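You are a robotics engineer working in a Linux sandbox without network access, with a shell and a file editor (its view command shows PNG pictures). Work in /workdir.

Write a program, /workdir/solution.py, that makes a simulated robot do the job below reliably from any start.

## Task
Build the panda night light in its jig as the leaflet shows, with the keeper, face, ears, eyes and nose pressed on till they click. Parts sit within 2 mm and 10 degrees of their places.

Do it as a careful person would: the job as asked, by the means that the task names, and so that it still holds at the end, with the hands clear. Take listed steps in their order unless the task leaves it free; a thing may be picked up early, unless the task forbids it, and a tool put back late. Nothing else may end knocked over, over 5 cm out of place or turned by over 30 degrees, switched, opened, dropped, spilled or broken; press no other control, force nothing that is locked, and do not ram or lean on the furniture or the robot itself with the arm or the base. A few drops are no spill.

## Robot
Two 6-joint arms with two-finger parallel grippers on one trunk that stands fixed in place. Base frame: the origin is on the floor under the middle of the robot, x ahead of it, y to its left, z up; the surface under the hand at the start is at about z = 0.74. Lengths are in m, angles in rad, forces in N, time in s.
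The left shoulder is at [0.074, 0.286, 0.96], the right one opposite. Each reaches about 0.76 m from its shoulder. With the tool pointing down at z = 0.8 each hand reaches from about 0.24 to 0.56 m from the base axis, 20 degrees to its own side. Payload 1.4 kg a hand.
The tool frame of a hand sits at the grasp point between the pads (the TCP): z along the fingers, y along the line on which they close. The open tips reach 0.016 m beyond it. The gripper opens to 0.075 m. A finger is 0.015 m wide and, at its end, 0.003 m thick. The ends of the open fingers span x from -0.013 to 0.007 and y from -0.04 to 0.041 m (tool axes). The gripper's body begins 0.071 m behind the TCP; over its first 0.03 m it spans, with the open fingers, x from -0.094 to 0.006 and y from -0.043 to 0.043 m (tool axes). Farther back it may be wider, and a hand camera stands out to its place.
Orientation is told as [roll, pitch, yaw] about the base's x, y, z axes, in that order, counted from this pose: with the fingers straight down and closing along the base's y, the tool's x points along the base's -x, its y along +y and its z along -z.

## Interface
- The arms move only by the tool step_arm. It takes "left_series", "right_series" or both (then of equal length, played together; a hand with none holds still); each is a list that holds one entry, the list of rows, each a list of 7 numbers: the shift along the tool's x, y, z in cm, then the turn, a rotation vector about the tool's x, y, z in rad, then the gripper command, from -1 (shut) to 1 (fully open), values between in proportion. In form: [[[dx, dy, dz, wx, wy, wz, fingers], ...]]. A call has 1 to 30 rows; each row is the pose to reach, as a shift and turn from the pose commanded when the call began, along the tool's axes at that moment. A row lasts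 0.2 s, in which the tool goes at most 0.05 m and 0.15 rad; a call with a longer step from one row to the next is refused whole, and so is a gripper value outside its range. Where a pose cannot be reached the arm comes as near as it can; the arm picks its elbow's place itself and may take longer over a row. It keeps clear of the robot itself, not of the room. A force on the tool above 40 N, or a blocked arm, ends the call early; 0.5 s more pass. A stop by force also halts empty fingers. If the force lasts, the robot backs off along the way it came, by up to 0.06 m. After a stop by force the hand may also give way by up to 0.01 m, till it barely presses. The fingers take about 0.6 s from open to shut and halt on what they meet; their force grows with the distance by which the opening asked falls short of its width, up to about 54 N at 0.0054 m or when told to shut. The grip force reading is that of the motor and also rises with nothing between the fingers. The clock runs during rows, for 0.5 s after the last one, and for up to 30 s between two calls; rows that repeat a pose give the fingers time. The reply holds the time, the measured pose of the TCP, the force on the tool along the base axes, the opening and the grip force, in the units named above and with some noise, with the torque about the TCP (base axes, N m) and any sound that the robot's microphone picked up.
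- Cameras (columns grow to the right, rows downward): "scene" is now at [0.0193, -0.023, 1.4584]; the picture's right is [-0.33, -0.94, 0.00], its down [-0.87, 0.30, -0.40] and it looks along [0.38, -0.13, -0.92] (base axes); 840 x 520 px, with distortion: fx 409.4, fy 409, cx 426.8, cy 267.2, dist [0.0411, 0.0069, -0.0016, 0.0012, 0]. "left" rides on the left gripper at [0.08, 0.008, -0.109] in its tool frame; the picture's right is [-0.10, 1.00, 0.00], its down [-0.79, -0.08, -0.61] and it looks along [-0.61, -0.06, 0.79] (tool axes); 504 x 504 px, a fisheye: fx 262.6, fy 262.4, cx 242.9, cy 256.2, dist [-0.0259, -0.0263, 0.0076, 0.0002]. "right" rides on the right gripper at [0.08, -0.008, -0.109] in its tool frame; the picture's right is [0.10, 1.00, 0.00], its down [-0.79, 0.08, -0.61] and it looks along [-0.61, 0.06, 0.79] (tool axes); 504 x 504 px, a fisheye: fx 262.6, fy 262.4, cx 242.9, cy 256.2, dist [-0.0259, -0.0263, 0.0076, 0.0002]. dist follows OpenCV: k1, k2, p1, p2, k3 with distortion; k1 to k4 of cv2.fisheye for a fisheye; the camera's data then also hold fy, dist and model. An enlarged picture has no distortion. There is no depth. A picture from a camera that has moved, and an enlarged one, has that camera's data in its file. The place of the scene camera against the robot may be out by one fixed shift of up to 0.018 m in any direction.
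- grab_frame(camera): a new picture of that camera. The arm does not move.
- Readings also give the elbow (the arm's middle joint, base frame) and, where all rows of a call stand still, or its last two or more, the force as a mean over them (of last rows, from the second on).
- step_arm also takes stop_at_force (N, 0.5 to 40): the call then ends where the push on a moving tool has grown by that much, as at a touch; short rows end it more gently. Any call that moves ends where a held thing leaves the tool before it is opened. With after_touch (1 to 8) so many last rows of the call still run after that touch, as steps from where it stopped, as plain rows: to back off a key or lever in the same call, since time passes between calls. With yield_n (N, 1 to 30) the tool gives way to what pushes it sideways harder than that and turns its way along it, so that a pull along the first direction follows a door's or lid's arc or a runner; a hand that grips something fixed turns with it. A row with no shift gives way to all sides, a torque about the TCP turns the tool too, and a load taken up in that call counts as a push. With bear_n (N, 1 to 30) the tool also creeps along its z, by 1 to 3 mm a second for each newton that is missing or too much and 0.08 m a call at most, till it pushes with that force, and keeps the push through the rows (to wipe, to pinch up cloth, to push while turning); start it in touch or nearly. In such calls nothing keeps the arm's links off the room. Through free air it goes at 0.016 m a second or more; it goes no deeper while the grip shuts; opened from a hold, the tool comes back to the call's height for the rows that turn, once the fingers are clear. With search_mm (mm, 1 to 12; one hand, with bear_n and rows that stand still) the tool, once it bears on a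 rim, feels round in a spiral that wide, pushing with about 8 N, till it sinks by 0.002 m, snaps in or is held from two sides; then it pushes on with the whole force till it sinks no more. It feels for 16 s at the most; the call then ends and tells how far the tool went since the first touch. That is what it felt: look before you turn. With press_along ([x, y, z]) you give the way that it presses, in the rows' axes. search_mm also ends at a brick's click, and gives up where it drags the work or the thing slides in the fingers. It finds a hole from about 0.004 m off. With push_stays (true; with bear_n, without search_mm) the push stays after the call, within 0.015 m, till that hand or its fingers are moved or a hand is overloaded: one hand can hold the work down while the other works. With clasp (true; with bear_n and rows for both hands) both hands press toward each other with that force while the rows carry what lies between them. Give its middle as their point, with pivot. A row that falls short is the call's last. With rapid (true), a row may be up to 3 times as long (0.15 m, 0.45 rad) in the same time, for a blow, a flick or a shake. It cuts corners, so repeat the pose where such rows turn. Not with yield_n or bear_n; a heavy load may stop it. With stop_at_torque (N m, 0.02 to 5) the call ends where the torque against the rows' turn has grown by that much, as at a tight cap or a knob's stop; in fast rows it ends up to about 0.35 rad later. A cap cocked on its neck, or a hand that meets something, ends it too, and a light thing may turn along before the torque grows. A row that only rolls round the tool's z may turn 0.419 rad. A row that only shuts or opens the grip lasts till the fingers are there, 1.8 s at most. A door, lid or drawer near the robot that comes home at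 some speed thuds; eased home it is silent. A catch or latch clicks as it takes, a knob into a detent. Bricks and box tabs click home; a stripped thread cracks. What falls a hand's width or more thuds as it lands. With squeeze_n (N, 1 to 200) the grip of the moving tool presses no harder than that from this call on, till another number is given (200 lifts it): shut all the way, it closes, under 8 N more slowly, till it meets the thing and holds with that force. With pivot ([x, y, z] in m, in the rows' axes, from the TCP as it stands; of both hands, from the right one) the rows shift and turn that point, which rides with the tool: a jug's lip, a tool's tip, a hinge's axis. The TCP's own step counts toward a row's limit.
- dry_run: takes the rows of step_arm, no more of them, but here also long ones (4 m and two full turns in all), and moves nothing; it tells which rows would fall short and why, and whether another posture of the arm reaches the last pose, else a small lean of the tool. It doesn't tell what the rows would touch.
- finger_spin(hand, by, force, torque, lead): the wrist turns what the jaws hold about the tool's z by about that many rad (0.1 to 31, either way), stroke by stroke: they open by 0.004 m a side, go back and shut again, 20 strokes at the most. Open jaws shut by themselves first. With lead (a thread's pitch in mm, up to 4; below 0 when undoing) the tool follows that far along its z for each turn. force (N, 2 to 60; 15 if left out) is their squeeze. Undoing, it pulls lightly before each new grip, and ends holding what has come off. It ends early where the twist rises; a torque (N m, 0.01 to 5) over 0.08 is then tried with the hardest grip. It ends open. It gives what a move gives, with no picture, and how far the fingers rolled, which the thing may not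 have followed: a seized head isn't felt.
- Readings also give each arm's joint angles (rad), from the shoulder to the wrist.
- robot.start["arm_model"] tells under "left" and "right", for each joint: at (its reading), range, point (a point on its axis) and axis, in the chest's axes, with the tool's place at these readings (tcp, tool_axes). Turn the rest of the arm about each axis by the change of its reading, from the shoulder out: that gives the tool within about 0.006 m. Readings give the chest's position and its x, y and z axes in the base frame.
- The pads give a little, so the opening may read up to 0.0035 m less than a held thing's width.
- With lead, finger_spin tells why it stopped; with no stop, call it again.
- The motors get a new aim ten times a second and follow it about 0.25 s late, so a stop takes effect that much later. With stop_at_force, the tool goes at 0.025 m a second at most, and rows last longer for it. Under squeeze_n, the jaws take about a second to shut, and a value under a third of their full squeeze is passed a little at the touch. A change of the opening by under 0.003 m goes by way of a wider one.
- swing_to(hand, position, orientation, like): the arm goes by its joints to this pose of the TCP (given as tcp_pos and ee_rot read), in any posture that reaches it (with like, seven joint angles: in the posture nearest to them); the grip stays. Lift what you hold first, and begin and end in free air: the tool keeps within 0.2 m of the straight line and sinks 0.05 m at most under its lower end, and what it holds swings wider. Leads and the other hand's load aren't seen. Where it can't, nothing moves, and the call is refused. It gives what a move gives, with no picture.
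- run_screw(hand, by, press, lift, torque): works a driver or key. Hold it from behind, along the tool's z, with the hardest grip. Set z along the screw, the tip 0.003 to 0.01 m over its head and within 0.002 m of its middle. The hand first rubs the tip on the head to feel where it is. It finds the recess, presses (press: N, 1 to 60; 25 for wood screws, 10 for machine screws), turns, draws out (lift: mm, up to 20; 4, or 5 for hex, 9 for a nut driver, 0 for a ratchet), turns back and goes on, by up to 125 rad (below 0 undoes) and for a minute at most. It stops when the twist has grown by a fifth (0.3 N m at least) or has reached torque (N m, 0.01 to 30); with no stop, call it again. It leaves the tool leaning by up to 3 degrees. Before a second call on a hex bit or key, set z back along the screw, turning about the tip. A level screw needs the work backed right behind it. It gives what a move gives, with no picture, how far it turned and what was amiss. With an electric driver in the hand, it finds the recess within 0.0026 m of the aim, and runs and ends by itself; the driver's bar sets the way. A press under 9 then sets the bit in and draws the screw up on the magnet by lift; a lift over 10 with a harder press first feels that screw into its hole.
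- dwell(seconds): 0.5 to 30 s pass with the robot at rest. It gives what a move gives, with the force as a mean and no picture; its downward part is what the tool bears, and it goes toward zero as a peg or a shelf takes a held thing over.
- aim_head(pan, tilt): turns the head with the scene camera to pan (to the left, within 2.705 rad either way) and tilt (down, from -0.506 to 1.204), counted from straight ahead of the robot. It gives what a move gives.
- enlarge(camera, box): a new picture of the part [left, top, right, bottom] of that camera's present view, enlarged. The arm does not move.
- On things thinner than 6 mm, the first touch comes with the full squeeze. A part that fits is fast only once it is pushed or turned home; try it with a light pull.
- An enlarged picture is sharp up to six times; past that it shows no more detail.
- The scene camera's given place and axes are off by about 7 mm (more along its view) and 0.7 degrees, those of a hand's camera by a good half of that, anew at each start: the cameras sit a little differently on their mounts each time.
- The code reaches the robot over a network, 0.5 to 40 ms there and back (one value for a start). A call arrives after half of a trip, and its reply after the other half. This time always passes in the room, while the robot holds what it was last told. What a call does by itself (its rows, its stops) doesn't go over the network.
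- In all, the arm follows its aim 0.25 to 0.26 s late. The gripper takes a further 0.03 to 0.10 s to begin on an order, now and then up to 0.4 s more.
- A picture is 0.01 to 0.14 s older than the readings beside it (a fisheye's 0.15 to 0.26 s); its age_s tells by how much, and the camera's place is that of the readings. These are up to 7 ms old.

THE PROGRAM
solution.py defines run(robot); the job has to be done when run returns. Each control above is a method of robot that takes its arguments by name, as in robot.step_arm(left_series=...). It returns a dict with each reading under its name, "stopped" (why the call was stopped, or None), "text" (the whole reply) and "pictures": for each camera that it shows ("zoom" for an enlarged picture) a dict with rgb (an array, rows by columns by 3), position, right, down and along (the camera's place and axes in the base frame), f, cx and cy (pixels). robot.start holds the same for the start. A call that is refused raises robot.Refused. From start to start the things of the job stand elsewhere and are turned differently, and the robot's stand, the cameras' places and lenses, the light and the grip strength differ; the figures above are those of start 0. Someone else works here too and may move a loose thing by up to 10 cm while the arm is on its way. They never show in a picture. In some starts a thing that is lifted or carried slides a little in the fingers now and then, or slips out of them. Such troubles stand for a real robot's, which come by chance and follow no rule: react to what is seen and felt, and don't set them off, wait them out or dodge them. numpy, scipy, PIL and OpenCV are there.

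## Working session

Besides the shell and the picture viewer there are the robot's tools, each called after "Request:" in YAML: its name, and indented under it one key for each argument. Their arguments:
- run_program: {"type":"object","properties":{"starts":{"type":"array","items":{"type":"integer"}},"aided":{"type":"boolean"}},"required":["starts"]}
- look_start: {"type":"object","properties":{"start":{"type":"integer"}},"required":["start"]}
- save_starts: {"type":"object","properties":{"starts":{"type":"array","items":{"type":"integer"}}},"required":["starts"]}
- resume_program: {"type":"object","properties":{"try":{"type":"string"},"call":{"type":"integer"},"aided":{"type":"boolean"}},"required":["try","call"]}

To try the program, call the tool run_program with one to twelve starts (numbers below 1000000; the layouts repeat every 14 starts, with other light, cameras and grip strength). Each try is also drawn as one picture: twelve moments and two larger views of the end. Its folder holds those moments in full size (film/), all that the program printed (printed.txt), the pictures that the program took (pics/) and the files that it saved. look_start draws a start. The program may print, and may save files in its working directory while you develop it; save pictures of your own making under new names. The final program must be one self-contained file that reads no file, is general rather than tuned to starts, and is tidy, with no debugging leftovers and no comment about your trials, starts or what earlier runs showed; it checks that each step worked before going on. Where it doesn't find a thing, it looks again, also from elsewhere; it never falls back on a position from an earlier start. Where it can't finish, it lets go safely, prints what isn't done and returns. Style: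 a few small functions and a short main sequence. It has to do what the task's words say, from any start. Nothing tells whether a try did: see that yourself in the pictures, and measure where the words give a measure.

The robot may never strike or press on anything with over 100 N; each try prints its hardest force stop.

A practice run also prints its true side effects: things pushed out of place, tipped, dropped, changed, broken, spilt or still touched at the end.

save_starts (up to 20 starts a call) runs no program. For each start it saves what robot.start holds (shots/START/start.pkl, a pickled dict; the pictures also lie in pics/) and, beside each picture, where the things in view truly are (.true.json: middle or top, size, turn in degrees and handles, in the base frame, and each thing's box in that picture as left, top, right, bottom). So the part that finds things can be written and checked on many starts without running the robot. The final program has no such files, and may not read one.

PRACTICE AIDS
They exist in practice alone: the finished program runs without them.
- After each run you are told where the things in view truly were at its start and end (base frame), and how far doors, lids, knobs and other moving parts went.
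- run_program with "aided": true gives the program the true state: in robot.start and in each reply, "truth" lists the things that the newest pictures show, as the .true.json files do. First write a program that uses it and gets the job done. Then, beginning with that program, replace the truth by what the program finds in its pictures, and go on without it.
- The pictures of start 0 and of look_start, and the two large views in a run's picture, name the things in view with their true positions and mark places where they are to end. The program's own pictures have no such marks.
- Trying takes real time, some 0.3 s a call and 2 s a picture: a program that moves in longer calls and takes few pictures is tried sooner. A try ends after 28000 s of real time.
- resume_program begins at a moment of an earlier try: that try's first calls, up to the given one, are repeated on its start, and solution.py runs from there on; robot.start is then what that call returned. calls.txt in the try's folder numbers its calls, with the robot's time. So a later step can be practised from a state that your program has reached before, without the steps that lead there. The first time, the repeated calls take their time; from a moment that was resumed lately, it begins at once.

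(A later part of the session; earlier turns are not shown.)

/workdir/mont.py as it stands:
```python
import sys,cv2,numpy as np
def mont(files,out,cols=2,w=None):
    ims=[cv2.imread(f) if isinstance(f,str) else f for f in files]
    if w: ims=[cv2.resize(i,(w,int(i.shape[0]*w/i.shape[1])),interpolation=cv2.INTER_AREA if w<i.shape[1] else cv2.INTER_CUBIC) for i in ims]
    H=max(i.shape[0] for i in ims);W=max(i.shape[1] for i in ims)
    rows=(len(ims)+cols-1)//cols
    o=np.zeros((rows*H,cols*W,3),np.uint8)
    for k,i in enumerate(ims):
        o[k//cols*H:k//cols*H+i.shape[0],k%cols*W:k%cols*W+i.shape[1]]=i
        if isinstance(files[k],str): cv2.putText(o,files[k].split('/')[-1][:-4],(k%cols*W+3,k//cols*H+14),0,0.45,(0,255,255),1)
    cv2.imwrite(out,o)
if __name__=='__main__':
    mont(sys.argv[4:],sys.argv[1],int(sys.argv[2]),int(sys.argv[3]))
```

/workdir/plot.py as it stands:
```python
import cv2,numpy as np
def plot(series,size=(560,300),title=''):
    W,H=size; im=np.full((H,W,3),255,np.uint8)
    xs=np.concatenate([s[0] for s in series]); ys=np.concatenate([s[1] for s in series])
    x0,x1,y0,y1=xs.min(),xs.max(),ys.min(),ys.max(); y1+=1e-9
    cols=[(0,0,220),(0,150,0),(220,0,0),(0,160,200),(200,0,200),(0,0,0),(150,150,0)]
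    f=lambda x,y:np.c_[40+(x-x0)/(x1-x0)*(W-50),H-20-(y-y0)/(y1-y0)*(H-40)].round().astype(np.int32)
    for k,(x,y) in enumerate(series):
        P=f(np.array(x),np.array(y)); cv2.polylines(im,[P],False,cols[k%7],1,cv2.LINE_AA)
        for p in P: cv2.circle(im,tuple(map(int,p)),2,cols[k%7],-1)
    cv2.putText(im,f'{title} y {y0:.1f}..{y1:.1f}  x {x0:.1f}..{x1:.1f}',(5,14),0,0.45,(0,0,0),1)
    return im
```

View /workdir/m_per.png

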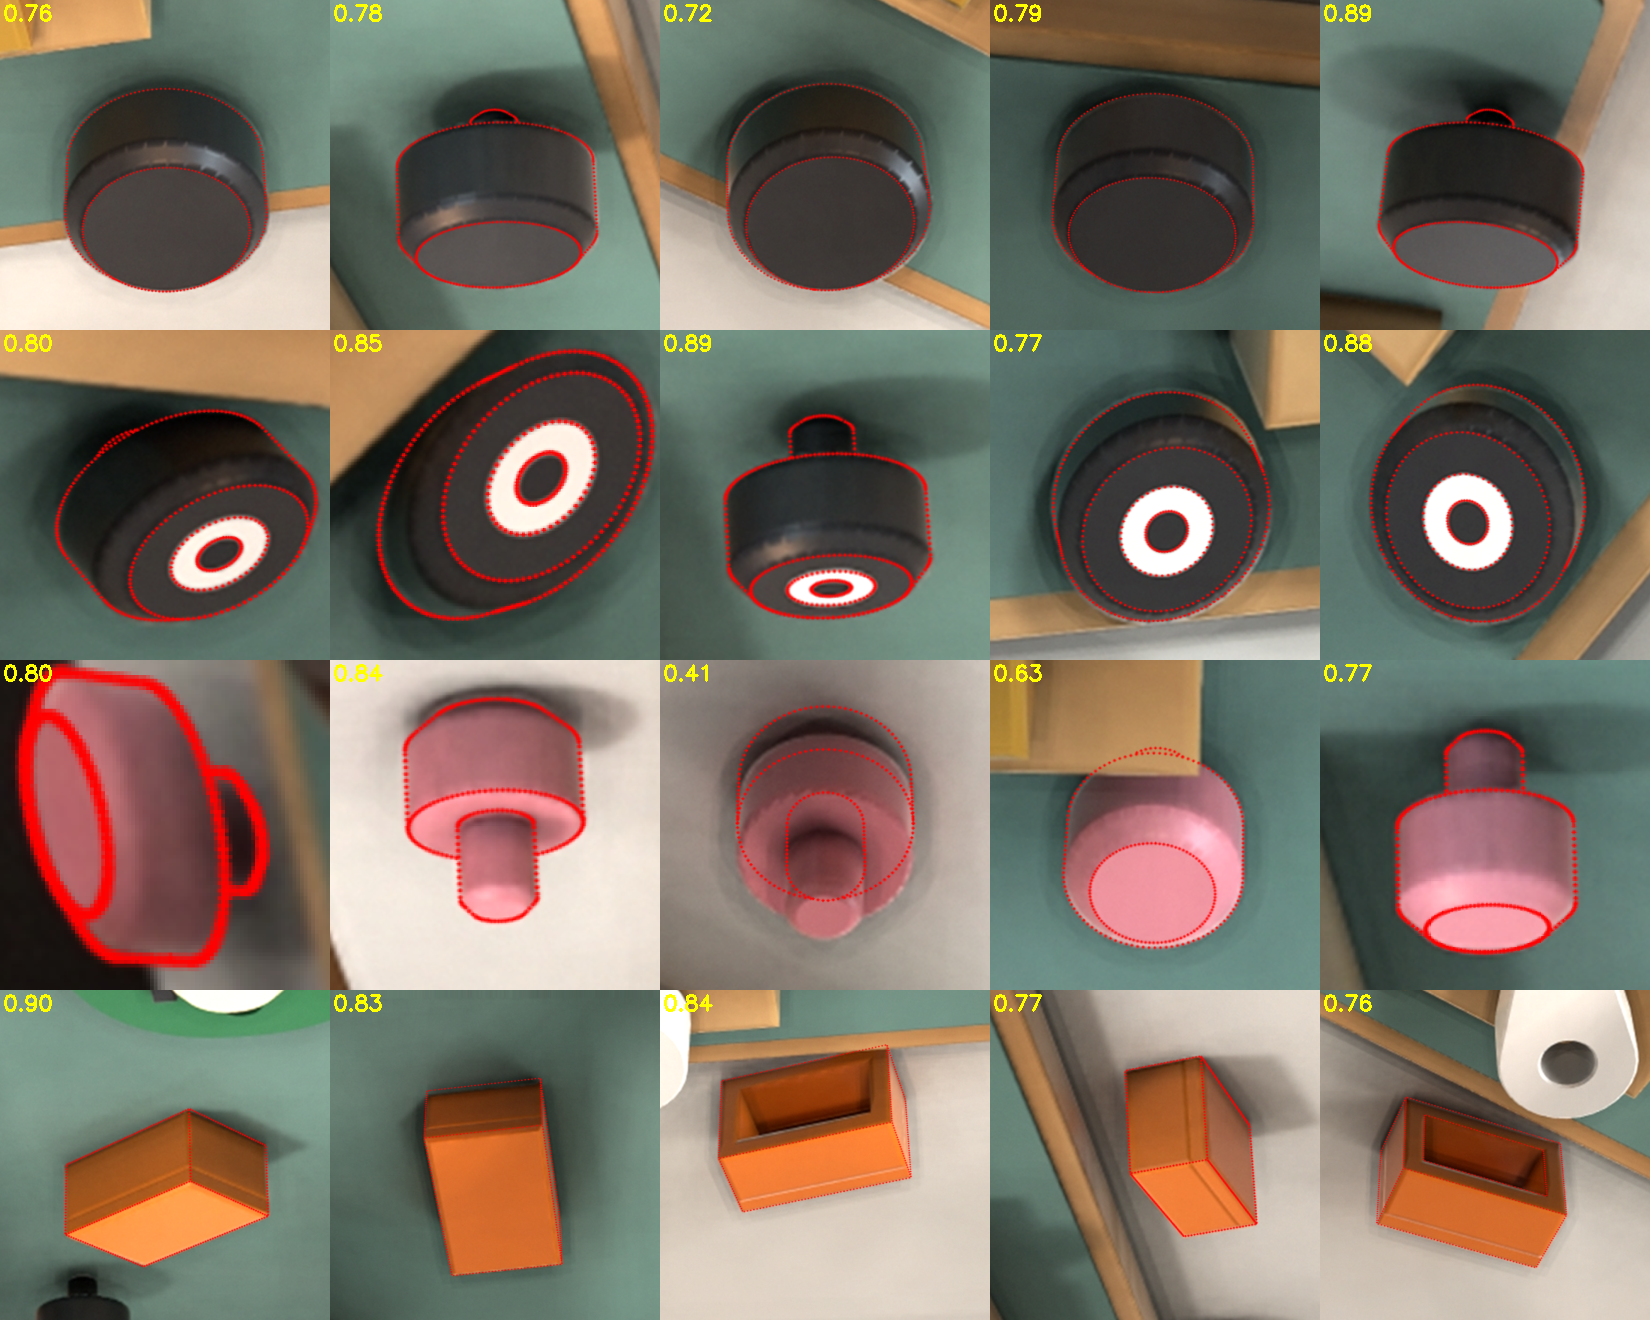

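View /workdir/m_ins.png

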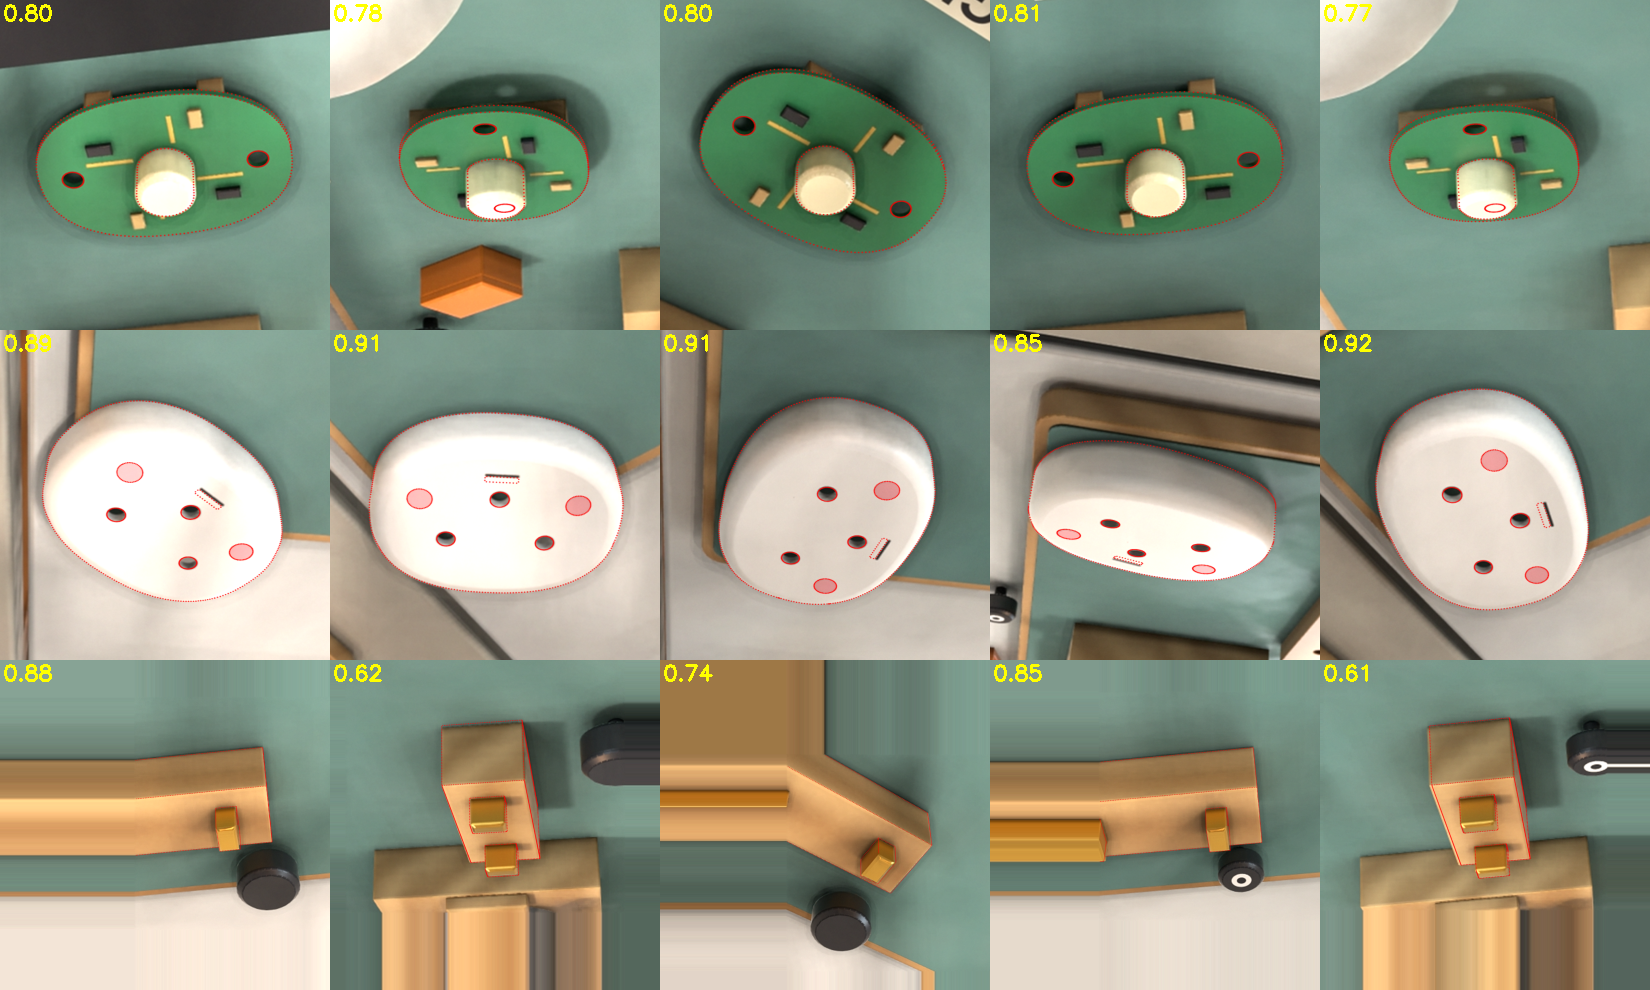

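```bash
cd /workdir && ls -la && wc -l *.py
```

```text
total 385952
drwxr-xr-x  6 agent agent      4096 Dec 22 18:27 .
drwxr-xr-x 22 root  root       4096 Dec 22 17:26 ..
-rw-r--r--  1 agent agent       502 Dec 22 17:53 an.py
-rw-r--r--  1 agent agent       419 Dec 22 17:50 an2.py
-rw-r--r--  1 agent agent      3342 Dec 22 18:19 dev.py
-rw-r--r--  1 agent agent      2831 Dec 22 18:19 exp.py
-rw-r--r--  1 agent agent      4624 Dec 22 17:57 kin.py
-rw-r--r--  1 agent agent   1393591 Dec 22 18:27 m.png
-rw-r--r--  1 agent agent   1163208 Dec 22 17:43 m2.png
-rw-r--r--  1 agent agent   1720968 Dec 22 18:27 m_ins.png
-rw-r--r--  1 agent agent   2348690 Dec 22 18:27 m_per.png
-rw-r--r--  1 agent agent       762 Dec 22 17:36 mont.py
drwxr-xr-x  2 agent agent      4096 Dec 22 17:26 pics
-rw-r--r--  1 agent agent       757 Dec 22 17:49 plot.py
drwxr-xr-x 17 agent agent      4096 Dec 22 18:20 runs
-rw-r--r--  1 agent agent 388460688 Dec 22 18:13 shell_data.pkl
-rw-r--r--  1 agent agent       794 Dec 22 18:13 shell_par.pkl
drwxr-xr-x 20 agent agent      4096 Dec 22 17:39 shots
-rw-r--r--  1 agent agent      7564 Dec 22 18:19 solution.py
drwxr-xr-x  3 agent agent      4096 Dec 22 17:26 start0
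-rw-r--r--  1 agent agent      1761 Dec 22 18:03 t1.py
-rw-r--r--  1 agent agent      1517 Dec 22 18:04 t2.py
-rw-r--r--  1 agent agent      1369 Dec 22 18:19 t3.py
-rw-r--r--  1 agent agent      1370 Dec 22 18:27 t4.py
-rw-r--r--  1 agent agent      3415 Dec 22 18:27 t5.py
-rw-r--r--  1 agent agent       552 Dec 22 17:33 tab.py
-rw-r--r--  1 agent agent       109 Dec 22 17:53 tail.py
-rw-r--r--  1 agent agent      5526 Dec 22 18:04 vis.py
    9 an.py
    7 an2.py
   50 dev.py
   42 exp.py
   84 kin.py
   13 mont.py
   12 plot.py
  130 solution.py
   25 t1.py
   20 t2.py
   19 t3.py
   16 t4.py
   36 t5.py
   10 tab.py
    4 tail.py
   90 vis.py
  567 total
```

```bash
cd /workdir && cat kin.py tail.py
```

```text
import numpy as np, pickle, cv2
from scipy.spatial.transform import Rotation as Rot
DOWN = np.diag([-1., 1., -1.])
X,Y,Z=np.eye(3)
def rot(v): return Rot.from_rotvec(v).as_matrix()
def pose(p=(0,0,0), R=np.eye(3)):
    p,R=np.asarray(p,float),np.asarray(R,float)
    T=np.zeros(np.broadcast_shapes(p.shape[:-1],R.shape[:-2])+(4,4)); T[...,:3,:3]=R; T[...,:3,3]=p; T[...,3,3]=1; return T
def turn(axis,a): return pose(R=rot(np.multiply.outer(a,axis)))
def rotvec(R): return Rot.from_matrix(R).as_rotvec()
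inv=np.linalg.inv
def unit(v): return v/np.linalg.norm(v,axis=-1,keepdims=True)
def carry(T,p): return p@np.swapaxes(T[...,:3,:3],-1,-2)+T[...,None,:3,3] if np.ndim(p)>1 else T[...,:3,:3]@p+T[...,:3,3]
def diff(A,B): return np.r_[A[:3,3]-B[:3,3], rotvec(A[:3,:3]@B[:3,:3].T)]
def nudge(T,d): return pose(T[:3,3]+d[:3],rot(d[3:])@T[:3,:3])
def angle(a,b,n):
    return np.arctan2((np.cross(a,b)*n).sum(-1),(a*b).sum(-1)-(a*n).sum(-1)*(b*n).sum(-1))
class Kin:
    def __init__(s,start,side):
        m=start['arm_model'][side]; k=[0,1,3,4,5,6]; s.side=side
        chest=np.array(start['chest position'])
        s.at,s.range,s.point,s.axis=(np.array(m[n])[k] for n in('at','range','point','axis'))
        s.point=s.point+chest; s.axis=unit(s.axis)
        s.tool=pose(m['tcp']+chest,Rot.from_matrix(np.array(m['tool_axes']).T).as_matrix())
    def fk(s,q):
        T=np.eye(4); P=[];A=[]
        for p,a,d in zip(s.point,s.axis,q-s.at):
            P.append(T[:3,:3]@p+T[:3,3]);A.append(T[:3,:3]@a)
            R=rot(a*d); T=T@pose(p-R@p,R)
        T=T@s.tool; A=np.array(A)
        return T,np.vstack([np.cross(A,T[:3,3]-np.array(P)).T,A.T])
    def ik(s,T):
        """joint angles and margin to limits"""
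        p,a=s.point,s.axis; n=a[1]
        w=p[5]+a[5]*((p[4]-p[5])@a[5])
        M=np.reshape(T,(-1,4,4))@inv(s.tool); W=carry(M,w)-p[0]
        d0=angle(np.cross(n,Z),W,a[0]); back=rot(-d0[:,None]*a[0])
        W=np.einsum('nij,nj->ni',back,W)+p[0]; R=back@M[:,:3,:3]; roll=R@a[5]
        a4=unit(np.cross(n,roll))*np.sign(np.cross(n,a[5])@a[4])
        pitch=angle(a[4],a4,n); Rp=rot(pitch[:,None]*n)
        d4=angle(Rp@a[5],roll,a4); d5=angle(a4,R@a[4],roll)
        flat=lambda v:v@np.cross(n,Z)-1j*(v@Z)
        u,f,t=flat(p[2]-p[1]),flat(p[3]-p[2]),flat(W+Rp@(p[3]-w)-p[1])
        c=(abs(t)**2-abs(u)**2-abs(f)**2)/(2*abs(u)*abs(f)); bend=np.arccos(np.clip(c,-1,1))
        d2=bend-np.angle(f/u); d1=np.angle(t/(u+f*np.exp(1j*d2)))
        q=s.at+np.c_[d0,d1,d2,pitch-d1-d2,d4,d5]; mid=s.range.mean(1); q=(q-mid+np.pi)%(2*np.pi)-np.pi+mid
        margin=np.minimum(np.minimum(q-s.range[:,0],s.range[:,1]-q).min(1),(bend-0.3)/2)
        return q.reshape(np.shape(T)[:-2]+(6,)),margin.reshape(np.shape(T)[:-2])
    def read(s,r):
        return pose(r[s.side+'_tcp_pos'],Rot.from_euler('xyz',r[s.side+'_ee_rot']).as_matrix()@DOWN)
class Arm(Kin):
    def __init__(s,robot,side):
        super().__init__(robot.start,side); s.robot=robot; s.grip=1
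    def swing(s,T):
        s.r=s.robot.swing_to(hand=s.side,position=list(T[:3,3]),orientation=list(Rot.from_matrix(T[:3,:3]@DOWN).as_euler('xyz'))); s.cmd=T
    def play(s,Ts,**k):
        for i in range(0,len(Ts),30):
            rows=[]
            for N in Ts[i:i+30]:
                D=inv(s.cmd)@N; rows.append([*(D[:3,3]*100),*rotvec(D[:3,:3]),s.grip])
            s.r=s.robot.step_arm(**{s.side+'_series':[rows]},**k); s.cmd=N
            if s.r['stopped']: print('STOPPED',s.r['stopped'])
        return s.r
    def go(s,T,hold=1):
        q0,q1=s.ik(s.cmd)[0],s.ik(T)[0]
        n=1
        while True:
            Ts=[s.cmd]+[pose(s.cmd[:3,3]+(T[:3,3]-s.cmd[:3,3])*u,s.fk(q0+(q1-q0)*u)[0][:3,:3]) for u in np.arange(1,n+1)/n]
            d=np.array([diff(a,b) for a,b in zip(Ts,Ts[1:])])
            if np.linalg.norm(d[:,:3],axis=1).max()<0.045 and np.linalg.norm(d[:,3:],axis=1).max()<0.14: break
            n+=1
        return s.play(Ts[1:]+[T]*hold)
def cam_pose(pic): return pose(pic['position'],Rot.from_matrix(np.c_[pic['right'],pic['down'],pic['along']]).as_matrix())
def project(pic,P):
    """pixels of points given in the camera's frame"""
    P=np.asarray(P,float); xy=P[...,:2]/P[...,2:]; k=pic.get('dist')
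    if pic.get('model')=='fisheye':
        r=np.linalg.norm(P[...,:2],axis=-1,keepdims=True)+1e-12; t=np.arctan2(r,P[...,2:])
        xy=P[...,:2]/r*t*np.polyval([*k[::-1],1],t*t)
    elif k is not None:
        xy=xy*np.polyval([k[1],k[0],1],(xy**2).sum(-1,keepdims=True))
    return xy*[pic['f'],pic.get('fy',pic['f'])]+[pic['cx'],pic['cy']]
def slim(r): return {a:b for a,b in r.items() if a not in('pictures',)}
LOG=[]

def run(robot):
    try: main(robot)
    finally: pickle.dump((slim(robot.start),LOG),open('log.pkl','wb'))
```

```bash
cd /workdir && cat vis.py dev.py
```

```text
from scipy.spatial import ConvexHull
from scipy.ndimage import gaussian_filter1d
MM=0.001
def oval(a,b,z,x=0,y=0,power=2,n=48):
    t=(np.arange(n)+.5)*2*np.pi/n; c,s=np.cos(t),np.sin(t)
    r=(abs(c)**power+abs(s)**power)**(-1/power)
    return np.c_[x+a*r*c,y+b*r*s,np.full(n,z)]*MM
def disc(r,z,x=0,y=0): return oval(r,r,z,x,y)
def rect(a,b,z,x=0,y=0): return (np.array([[a,b,0],[-a,b,0],[-a,-b,0],[a,-b,0]])+[x,y,z])*MM
def block(a,b,z0,z1,x=0,y=0): return np.r_[rect(a,b,z0,x,y),rect(a,b,z1,x,y)]
def lathe(*profile,x=0,y=0): return np.vstack([disc(r,z,x,y) for r,z in profile])
def sample(p,q,step):
    n=np.ceil(np.linalg.norm(q-p,axis=1)/step).astype(int); i=np.repeat(np.arange(len(p)),n)
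    u=np.concatenate([(np.arange(k)+.5)/k for k in n])
    return i,p[i]+(q-p)[i]*u[:,None]
class Shape:
    def __init__(s,solids,marks=(),step=MM):
        s.planes=[];rows=[]
        for pts in solids:
            h=ConvexHull(pts); n=h.equations[:,:3]; s.planes.append(np.unique(h.equations.round(7),axis=0))
            for f,(tri,nb) in enumerate(zip(h.simplices,h.neighbors)):
                rows+=[[pts[tri[k-1]],pts[tri[k-2]],n[f],n[g]] for k,g in enumerate(nb) if g>f and n[f]@n[g]<.99999]
        for m in marks:
            n=unit(np.cross(m[1]-m[0],m[2]-m[1])); rows+=[[p,q,n,n] for p,q in zip(m,np.roll(m,1,0))]
        p,q,n1,n2=np.array(rows).transpose(1,0,2); i,s.p=sample(p,q,step)
        s.t,s.n1,s.n2=unit(q-p)[i],n1[i],n2[i]
        s.length=(np.linalg.norm(q-p,axis=1)/np.bincount(i))[i]
        c=(s.n1*s.n2).sum(1); s.mark=c>.999999; s.sharp=(c<.3)|s.mark; s.radius=np.linalg.norm(s.p,axis=1).max()
    def blocks(s,eye,P):
        """which of the points P the solids hide from the eye"""
        out=np.zeros(len(P),bool); P=P+unit(eye-P)*.6*MM
        for h in s.planes:
            a,b=P@h[:,:3].T+h[:,3],h[:,:3]@eye+h[:,3]
            with np.errstate(all='ignore'): t=a/(a-b)
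            out|=(np.where(a>0,np.where(b>0,9,t),0).max(1)<np.where((b>0)&(a<=0),t,1).min(1))
        return out
    def outline(s,eye):
        v=eye-s.p; f1,f2=(v*s.n1).sum(1)>0,(v*s.n2).sum(1)>0
        i=np.flatnonzero((f1!=f2)|(s.sharp&f1))
        return i[s.mark[i]|~s.blocks(eye,s.p[i])]
class View:
    def __init__(s,pic,C):
        s.pic,s.C=pic,C; s.img=pic['rgb'].astype(np.float32); s.h,s.w=s.img.shape[:2]; s.covers=[]
    def px(s,P): return project(s.pic,carry(inv(s.C),P))
    def at(s,img,u): return cv2.remap(img,np.float32(u).reshape(len(u),-1,2),None,cv2.INTER_LINEAR,borderMode=cv2.BORDER_REPLICATE).reshape(u.shape[:-1]+img.shape[2:])
    def edges(s,shape,T):
        eye=s.C[:3,3]; i=shape.outline(carry(inv(T),eye)); P=carry(T,shape.p[i]); u=s.px(P)
        ok=(u>3).all(1)&(u<[s.w-4,s.h-4]).all(1)
        for other,O in s.covers: ok&=~other.blocks(carry(inv(O),eye),carry(inv(O),P))
        i,P,u=i[ok],P[ok],u[ok]
        t=s.px(P+shape.t[i]@T[:3,:3].T*shape.length[i,None])-u; L=np.linalg.norm(t,axis=1)+1e-9
        return P,u,t[:,::-1]*[1,-1]/L[:,None],L
    def field(s,blur):
        g=cv2.GaussianBlur(np.log(s.img+20),(0,0),max(1,blur/2)); g=cv2.Sobel(g,-1,1,0)+1j*cv2.Sobel(g,-1,0,1)
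        z=(g*g).sum(2)/((abs(g)**2).sum(2)+(.25/max(1,blur/2))**2)
        return cv2.GaussianBlur(np.dstack([z.real,z.imag]).astype(np.float32),(0,0),blur/2)
    def scale(s,T): return s.pic['f']/carry(inv(s.C),T[:3,3])[2]
    def seek(s,u,n,reach):
        """offset, along n, of the best edge near each u, and its weight"""
        k=np.arange(-int(reach*1.5)-4,int(reach*1.5)+5); t=n[:,::-1]*[1,-1]
        prof=sum(s.at(s.img,u[:,None]+k[:,None]*n[:,None]+j*t[:,None]) for j in(-1.5,0,1.5))/3
        g=np.linalg.norm(gaussian_filter1d(prof,1.,axis=1,order=1),axis=2)
        c=(g/(gaussian_filter1d(prof.mean(2),2.,axis=1)+20))[:,1:-1]
        a,b,d=g[:,:-2],g[:,1:-1],g[:,2:]
        merit=((b>a)&(b>=d))*np.sqrt(c)*np.exp(-.5*(k[1:-1]/reach)**2); j=merit.argmax(1); r=np.arange(len(u))
        a,b,d,c=a[r,j],b[r,j],d[r,j],c[r,j]
        return k[1:-1][j]+np.clip(.5*(a-d)/(a-2*b+d-1e-9),-1,1),(merit[r,j]>0)*c**2/(c**2+.04**2)
def shift(view,shape,T,reach,blur):
    """the pose moved across the picture to where its outline fits best"""
    k=view.scale(T); F=view.field(blur*k); P,u,n,L=view.edges(shape,T)
    j=np.searchsorted(np.cumsum(L),np.linspace(0,L.sum(),152)[1:-1]); u,n=u[j],n[j]
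    g=np.arange(-reach,reach+1e-9,blur/1.5)*k; d=np.stack(np.meshgrid(g,g),-1).reshape(-1,2)
    sc=(view.at(F,u+d[:,None])*np.c_[n[:,0]**2-n[:,1]**2,2*n[:,0]*n[:,1]]).sum(2).mean(1)
    return pose(view.C[:3,:2]@d[sc.argmax()]/k)@T,sc.max()
def fit(views,shape,T,spread=(.02,.02,.02,.2,.2,.2),reach=(2,1.4,1,.7,.5,.35,.25,.25),prior=None):
    prior=T if prior is None else prior; W0=np.diag(1/np.square(spread))
    for r in reach:
        H,b,good,total=W0.copy(),W0@diff(prior,T),0,1e-9
        for v in views:
            P,u,n,L=v.edges(shape,T)
            if len(P)<5: continue
            k=max(r*MM*v.scale(T),1.5); e,w=v.seek(u,n,k); L=np.minimum(L,6)
            move=[np.broadcast_to(a,P.shape) for a in np.eye(3)]+[np.cross(a,P-T[:3,3]) for a in np.eye(3)]
            J=np.array([((v.px(P+m*1e-5)-u)*n).sum(1)*1e5 for m in move]).T
            w=w*L/12; d=np.zeros(6)
            for _ in range(4):
                ww=w/(1+((e-J@d)/(k/3))**2)**2/(k/3)**2; Hv,bv=J.T@(J*ww[:,None]),J.T@(ww*e); d=np.linalg.solve(Hv+W0,bv+W0@diff(prior,T))
            H+=Hv;b+=bv; good+=(w*12*(abs(e-J@d)<1.2)).sum(); total+=L.sum()
        T=nudge(T,np.linalg.solve(H,b))
    return T,good/total,H
import os; os.environ["OMP_NUM_THREADS"]=os.environ["OPENBLAS_NUM_THREADS"]="1"
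from kin import *
import json,glob
from scipy.spatial import cKDTree
from mont import mont
from plot import plot
np.set_printoptions(precision=2,suppress=True,linewidth=200)
def load(f):
    d=json.load(open(f[:-4]+'.json')); d['rgb']=cv2.imread(f)[...,::-1].copy(); return d
def ortho(pic,C,T,xr,yr,res,grid=0.01,gain=1):
    """view of plane z=0 of frame T; picture up = +x, left = +y"""
    xs=np.arange(xr[1],xr[0],-res); ys=np.arange(yr[1],yr[0],-res)
    P=np.stack([*np.meshgrid(xs,ys,indexing='ij'),np.zeros((len(xs),len(ys)))],-1).reshape(-1,3)
    u=project(pic,carry(inv(C)@T,P)).reshape(len(xs),len(ys),2).astype(np.float32)
    im=cv2.remap(pic['rgb'],u,None,cv2.INTER_CUBIC)[...,::-1].copy(); im=np.clip(im*float(gain),0,255).astype(np.uint8)
    if grid:
        o=im.copy()
        for x in np.arange(np.ceil(xr[0]/grid),xr[1]/grid)*grid:
            r=int(round((xr[1]-x)/res)); cv2.line(o,(0,r),(9999,r),(255,255,0),1); cv2.putText(im,f'{x*1e3:.0f}',(2,r-2),0,.4,(0,255,255),1)
        for y in np.arange(np.ceil(yr[0]/grid),yr[1]/grid)*grid:
            r=int(round((yr[1]-y)/res)); cv2.line(o,(r,0),(r,9999),(255,255,0),1); cv2.putText(im,f'{y*1e3:.0f}',(r+2,12),0,.4,(0,255,255),1)
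        im=cv2.addWeighted(im,.75,o,.25,0)
    return im
exec(open('/workdir/vis.py').read())
def draw(v,items,z=2,gain=1):
    im=cv2.resize(np.clip(v.pic['rgb'][...,::-1]*float(gain),0,255).astype(np.uint8),None,fx=z,fy=z,interpolation=cv2.INTER_CUBIC)
    for k,(sh,T) in enumerate(items):
        for p in v.edges(sh,T)[1]: cv2.circle(im,tuple(int(x) for x in ((p+.5)*z-.5)*16),16,[(0,0,255),(0,255,0),(255,0,255),(255,255,0)][k%4],-1,cv2.LINE_AA,4)
    return im
def shape_fit(make,par,data,free=None,iters=4,fix=False,reach=(.5,.35,.25,.25)):
    """data: list of [view,T]; refines params of make(par) jointly with the poses"""
    par=dict(par); free=free or list(par)
    for it in range(iters):
        sh=make(par); others=[make({**par,k:par[k]+.05}) for k in free]; H=np.eye(len(free))*1.; b=np.zeros(len(free))
        for d in data:
            v=d[0]
            if not fix: d[1]=fit([v],sh,d[1],reach=reach)[0]
            T=d[1]; P,u,n,L=v.edges(sh,T); k=max(1.5,reach[-1]*MM*v.scale(T)*(2 if it<iters/2 else 1)); e,w=v.seek(u,n,k); w=w*np.minimum(L,6)/12/(1+(e/(k/3))**2)**2/(k/3)**2
            move=[np.broadcast_to(a,P.shape) for a in np.eye(3)]+[np.cross(a,P-T[:3,3]) for a in np.eye(3)]
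            J=np.array([((v.px(P+m*1e-5)-u)*n).sum(1)*1e5 for m in move]).T; G=[]
            for o in others:
                _,u2,n2,_=v.edges(o,T); j=cKDTree(np.c_[u2,8*(n2[:,0]**2-n2[:,1]**2),16*n2[:,0]*n2[:,1]]).query(np.c_[u,8*(n[:,0]**2-n[:,1]**2),16*n[:,0]*n[:,1]])[1]; dd=u2[j]-u
                g=(dd*n2[j]).sum(1)*np.sign((n*n2[j]).sum(1))/.05; g[abs(g)>v.scale(T)*MM*12]=0; G.append(g)
            G=np.array(G).T
            Hpp=J.T@(J*w[:,None])+np.diag(1/np.square([.02]*3+[.2]*3))*(1e12 if fix else 1); Hps=J.T@(G*w[:,None])
            H+=G.T@(G*w[:,None])-Hps.T@np.linalg.solve(Hpp,Hps); b+=G.T@(w*e)-Hps.T@np.linalg.solve(Hpp,J.T@(w*e))
        dp=np.linalg.solve(H,b)
        for k,x in zip(free,dp): par[k]+=x
    print({k:(round(float(par[k]),2),round(float(s),2)) for k,s in zip(free,np.sqrt(np.diag(inv(H))))})
    return par
```

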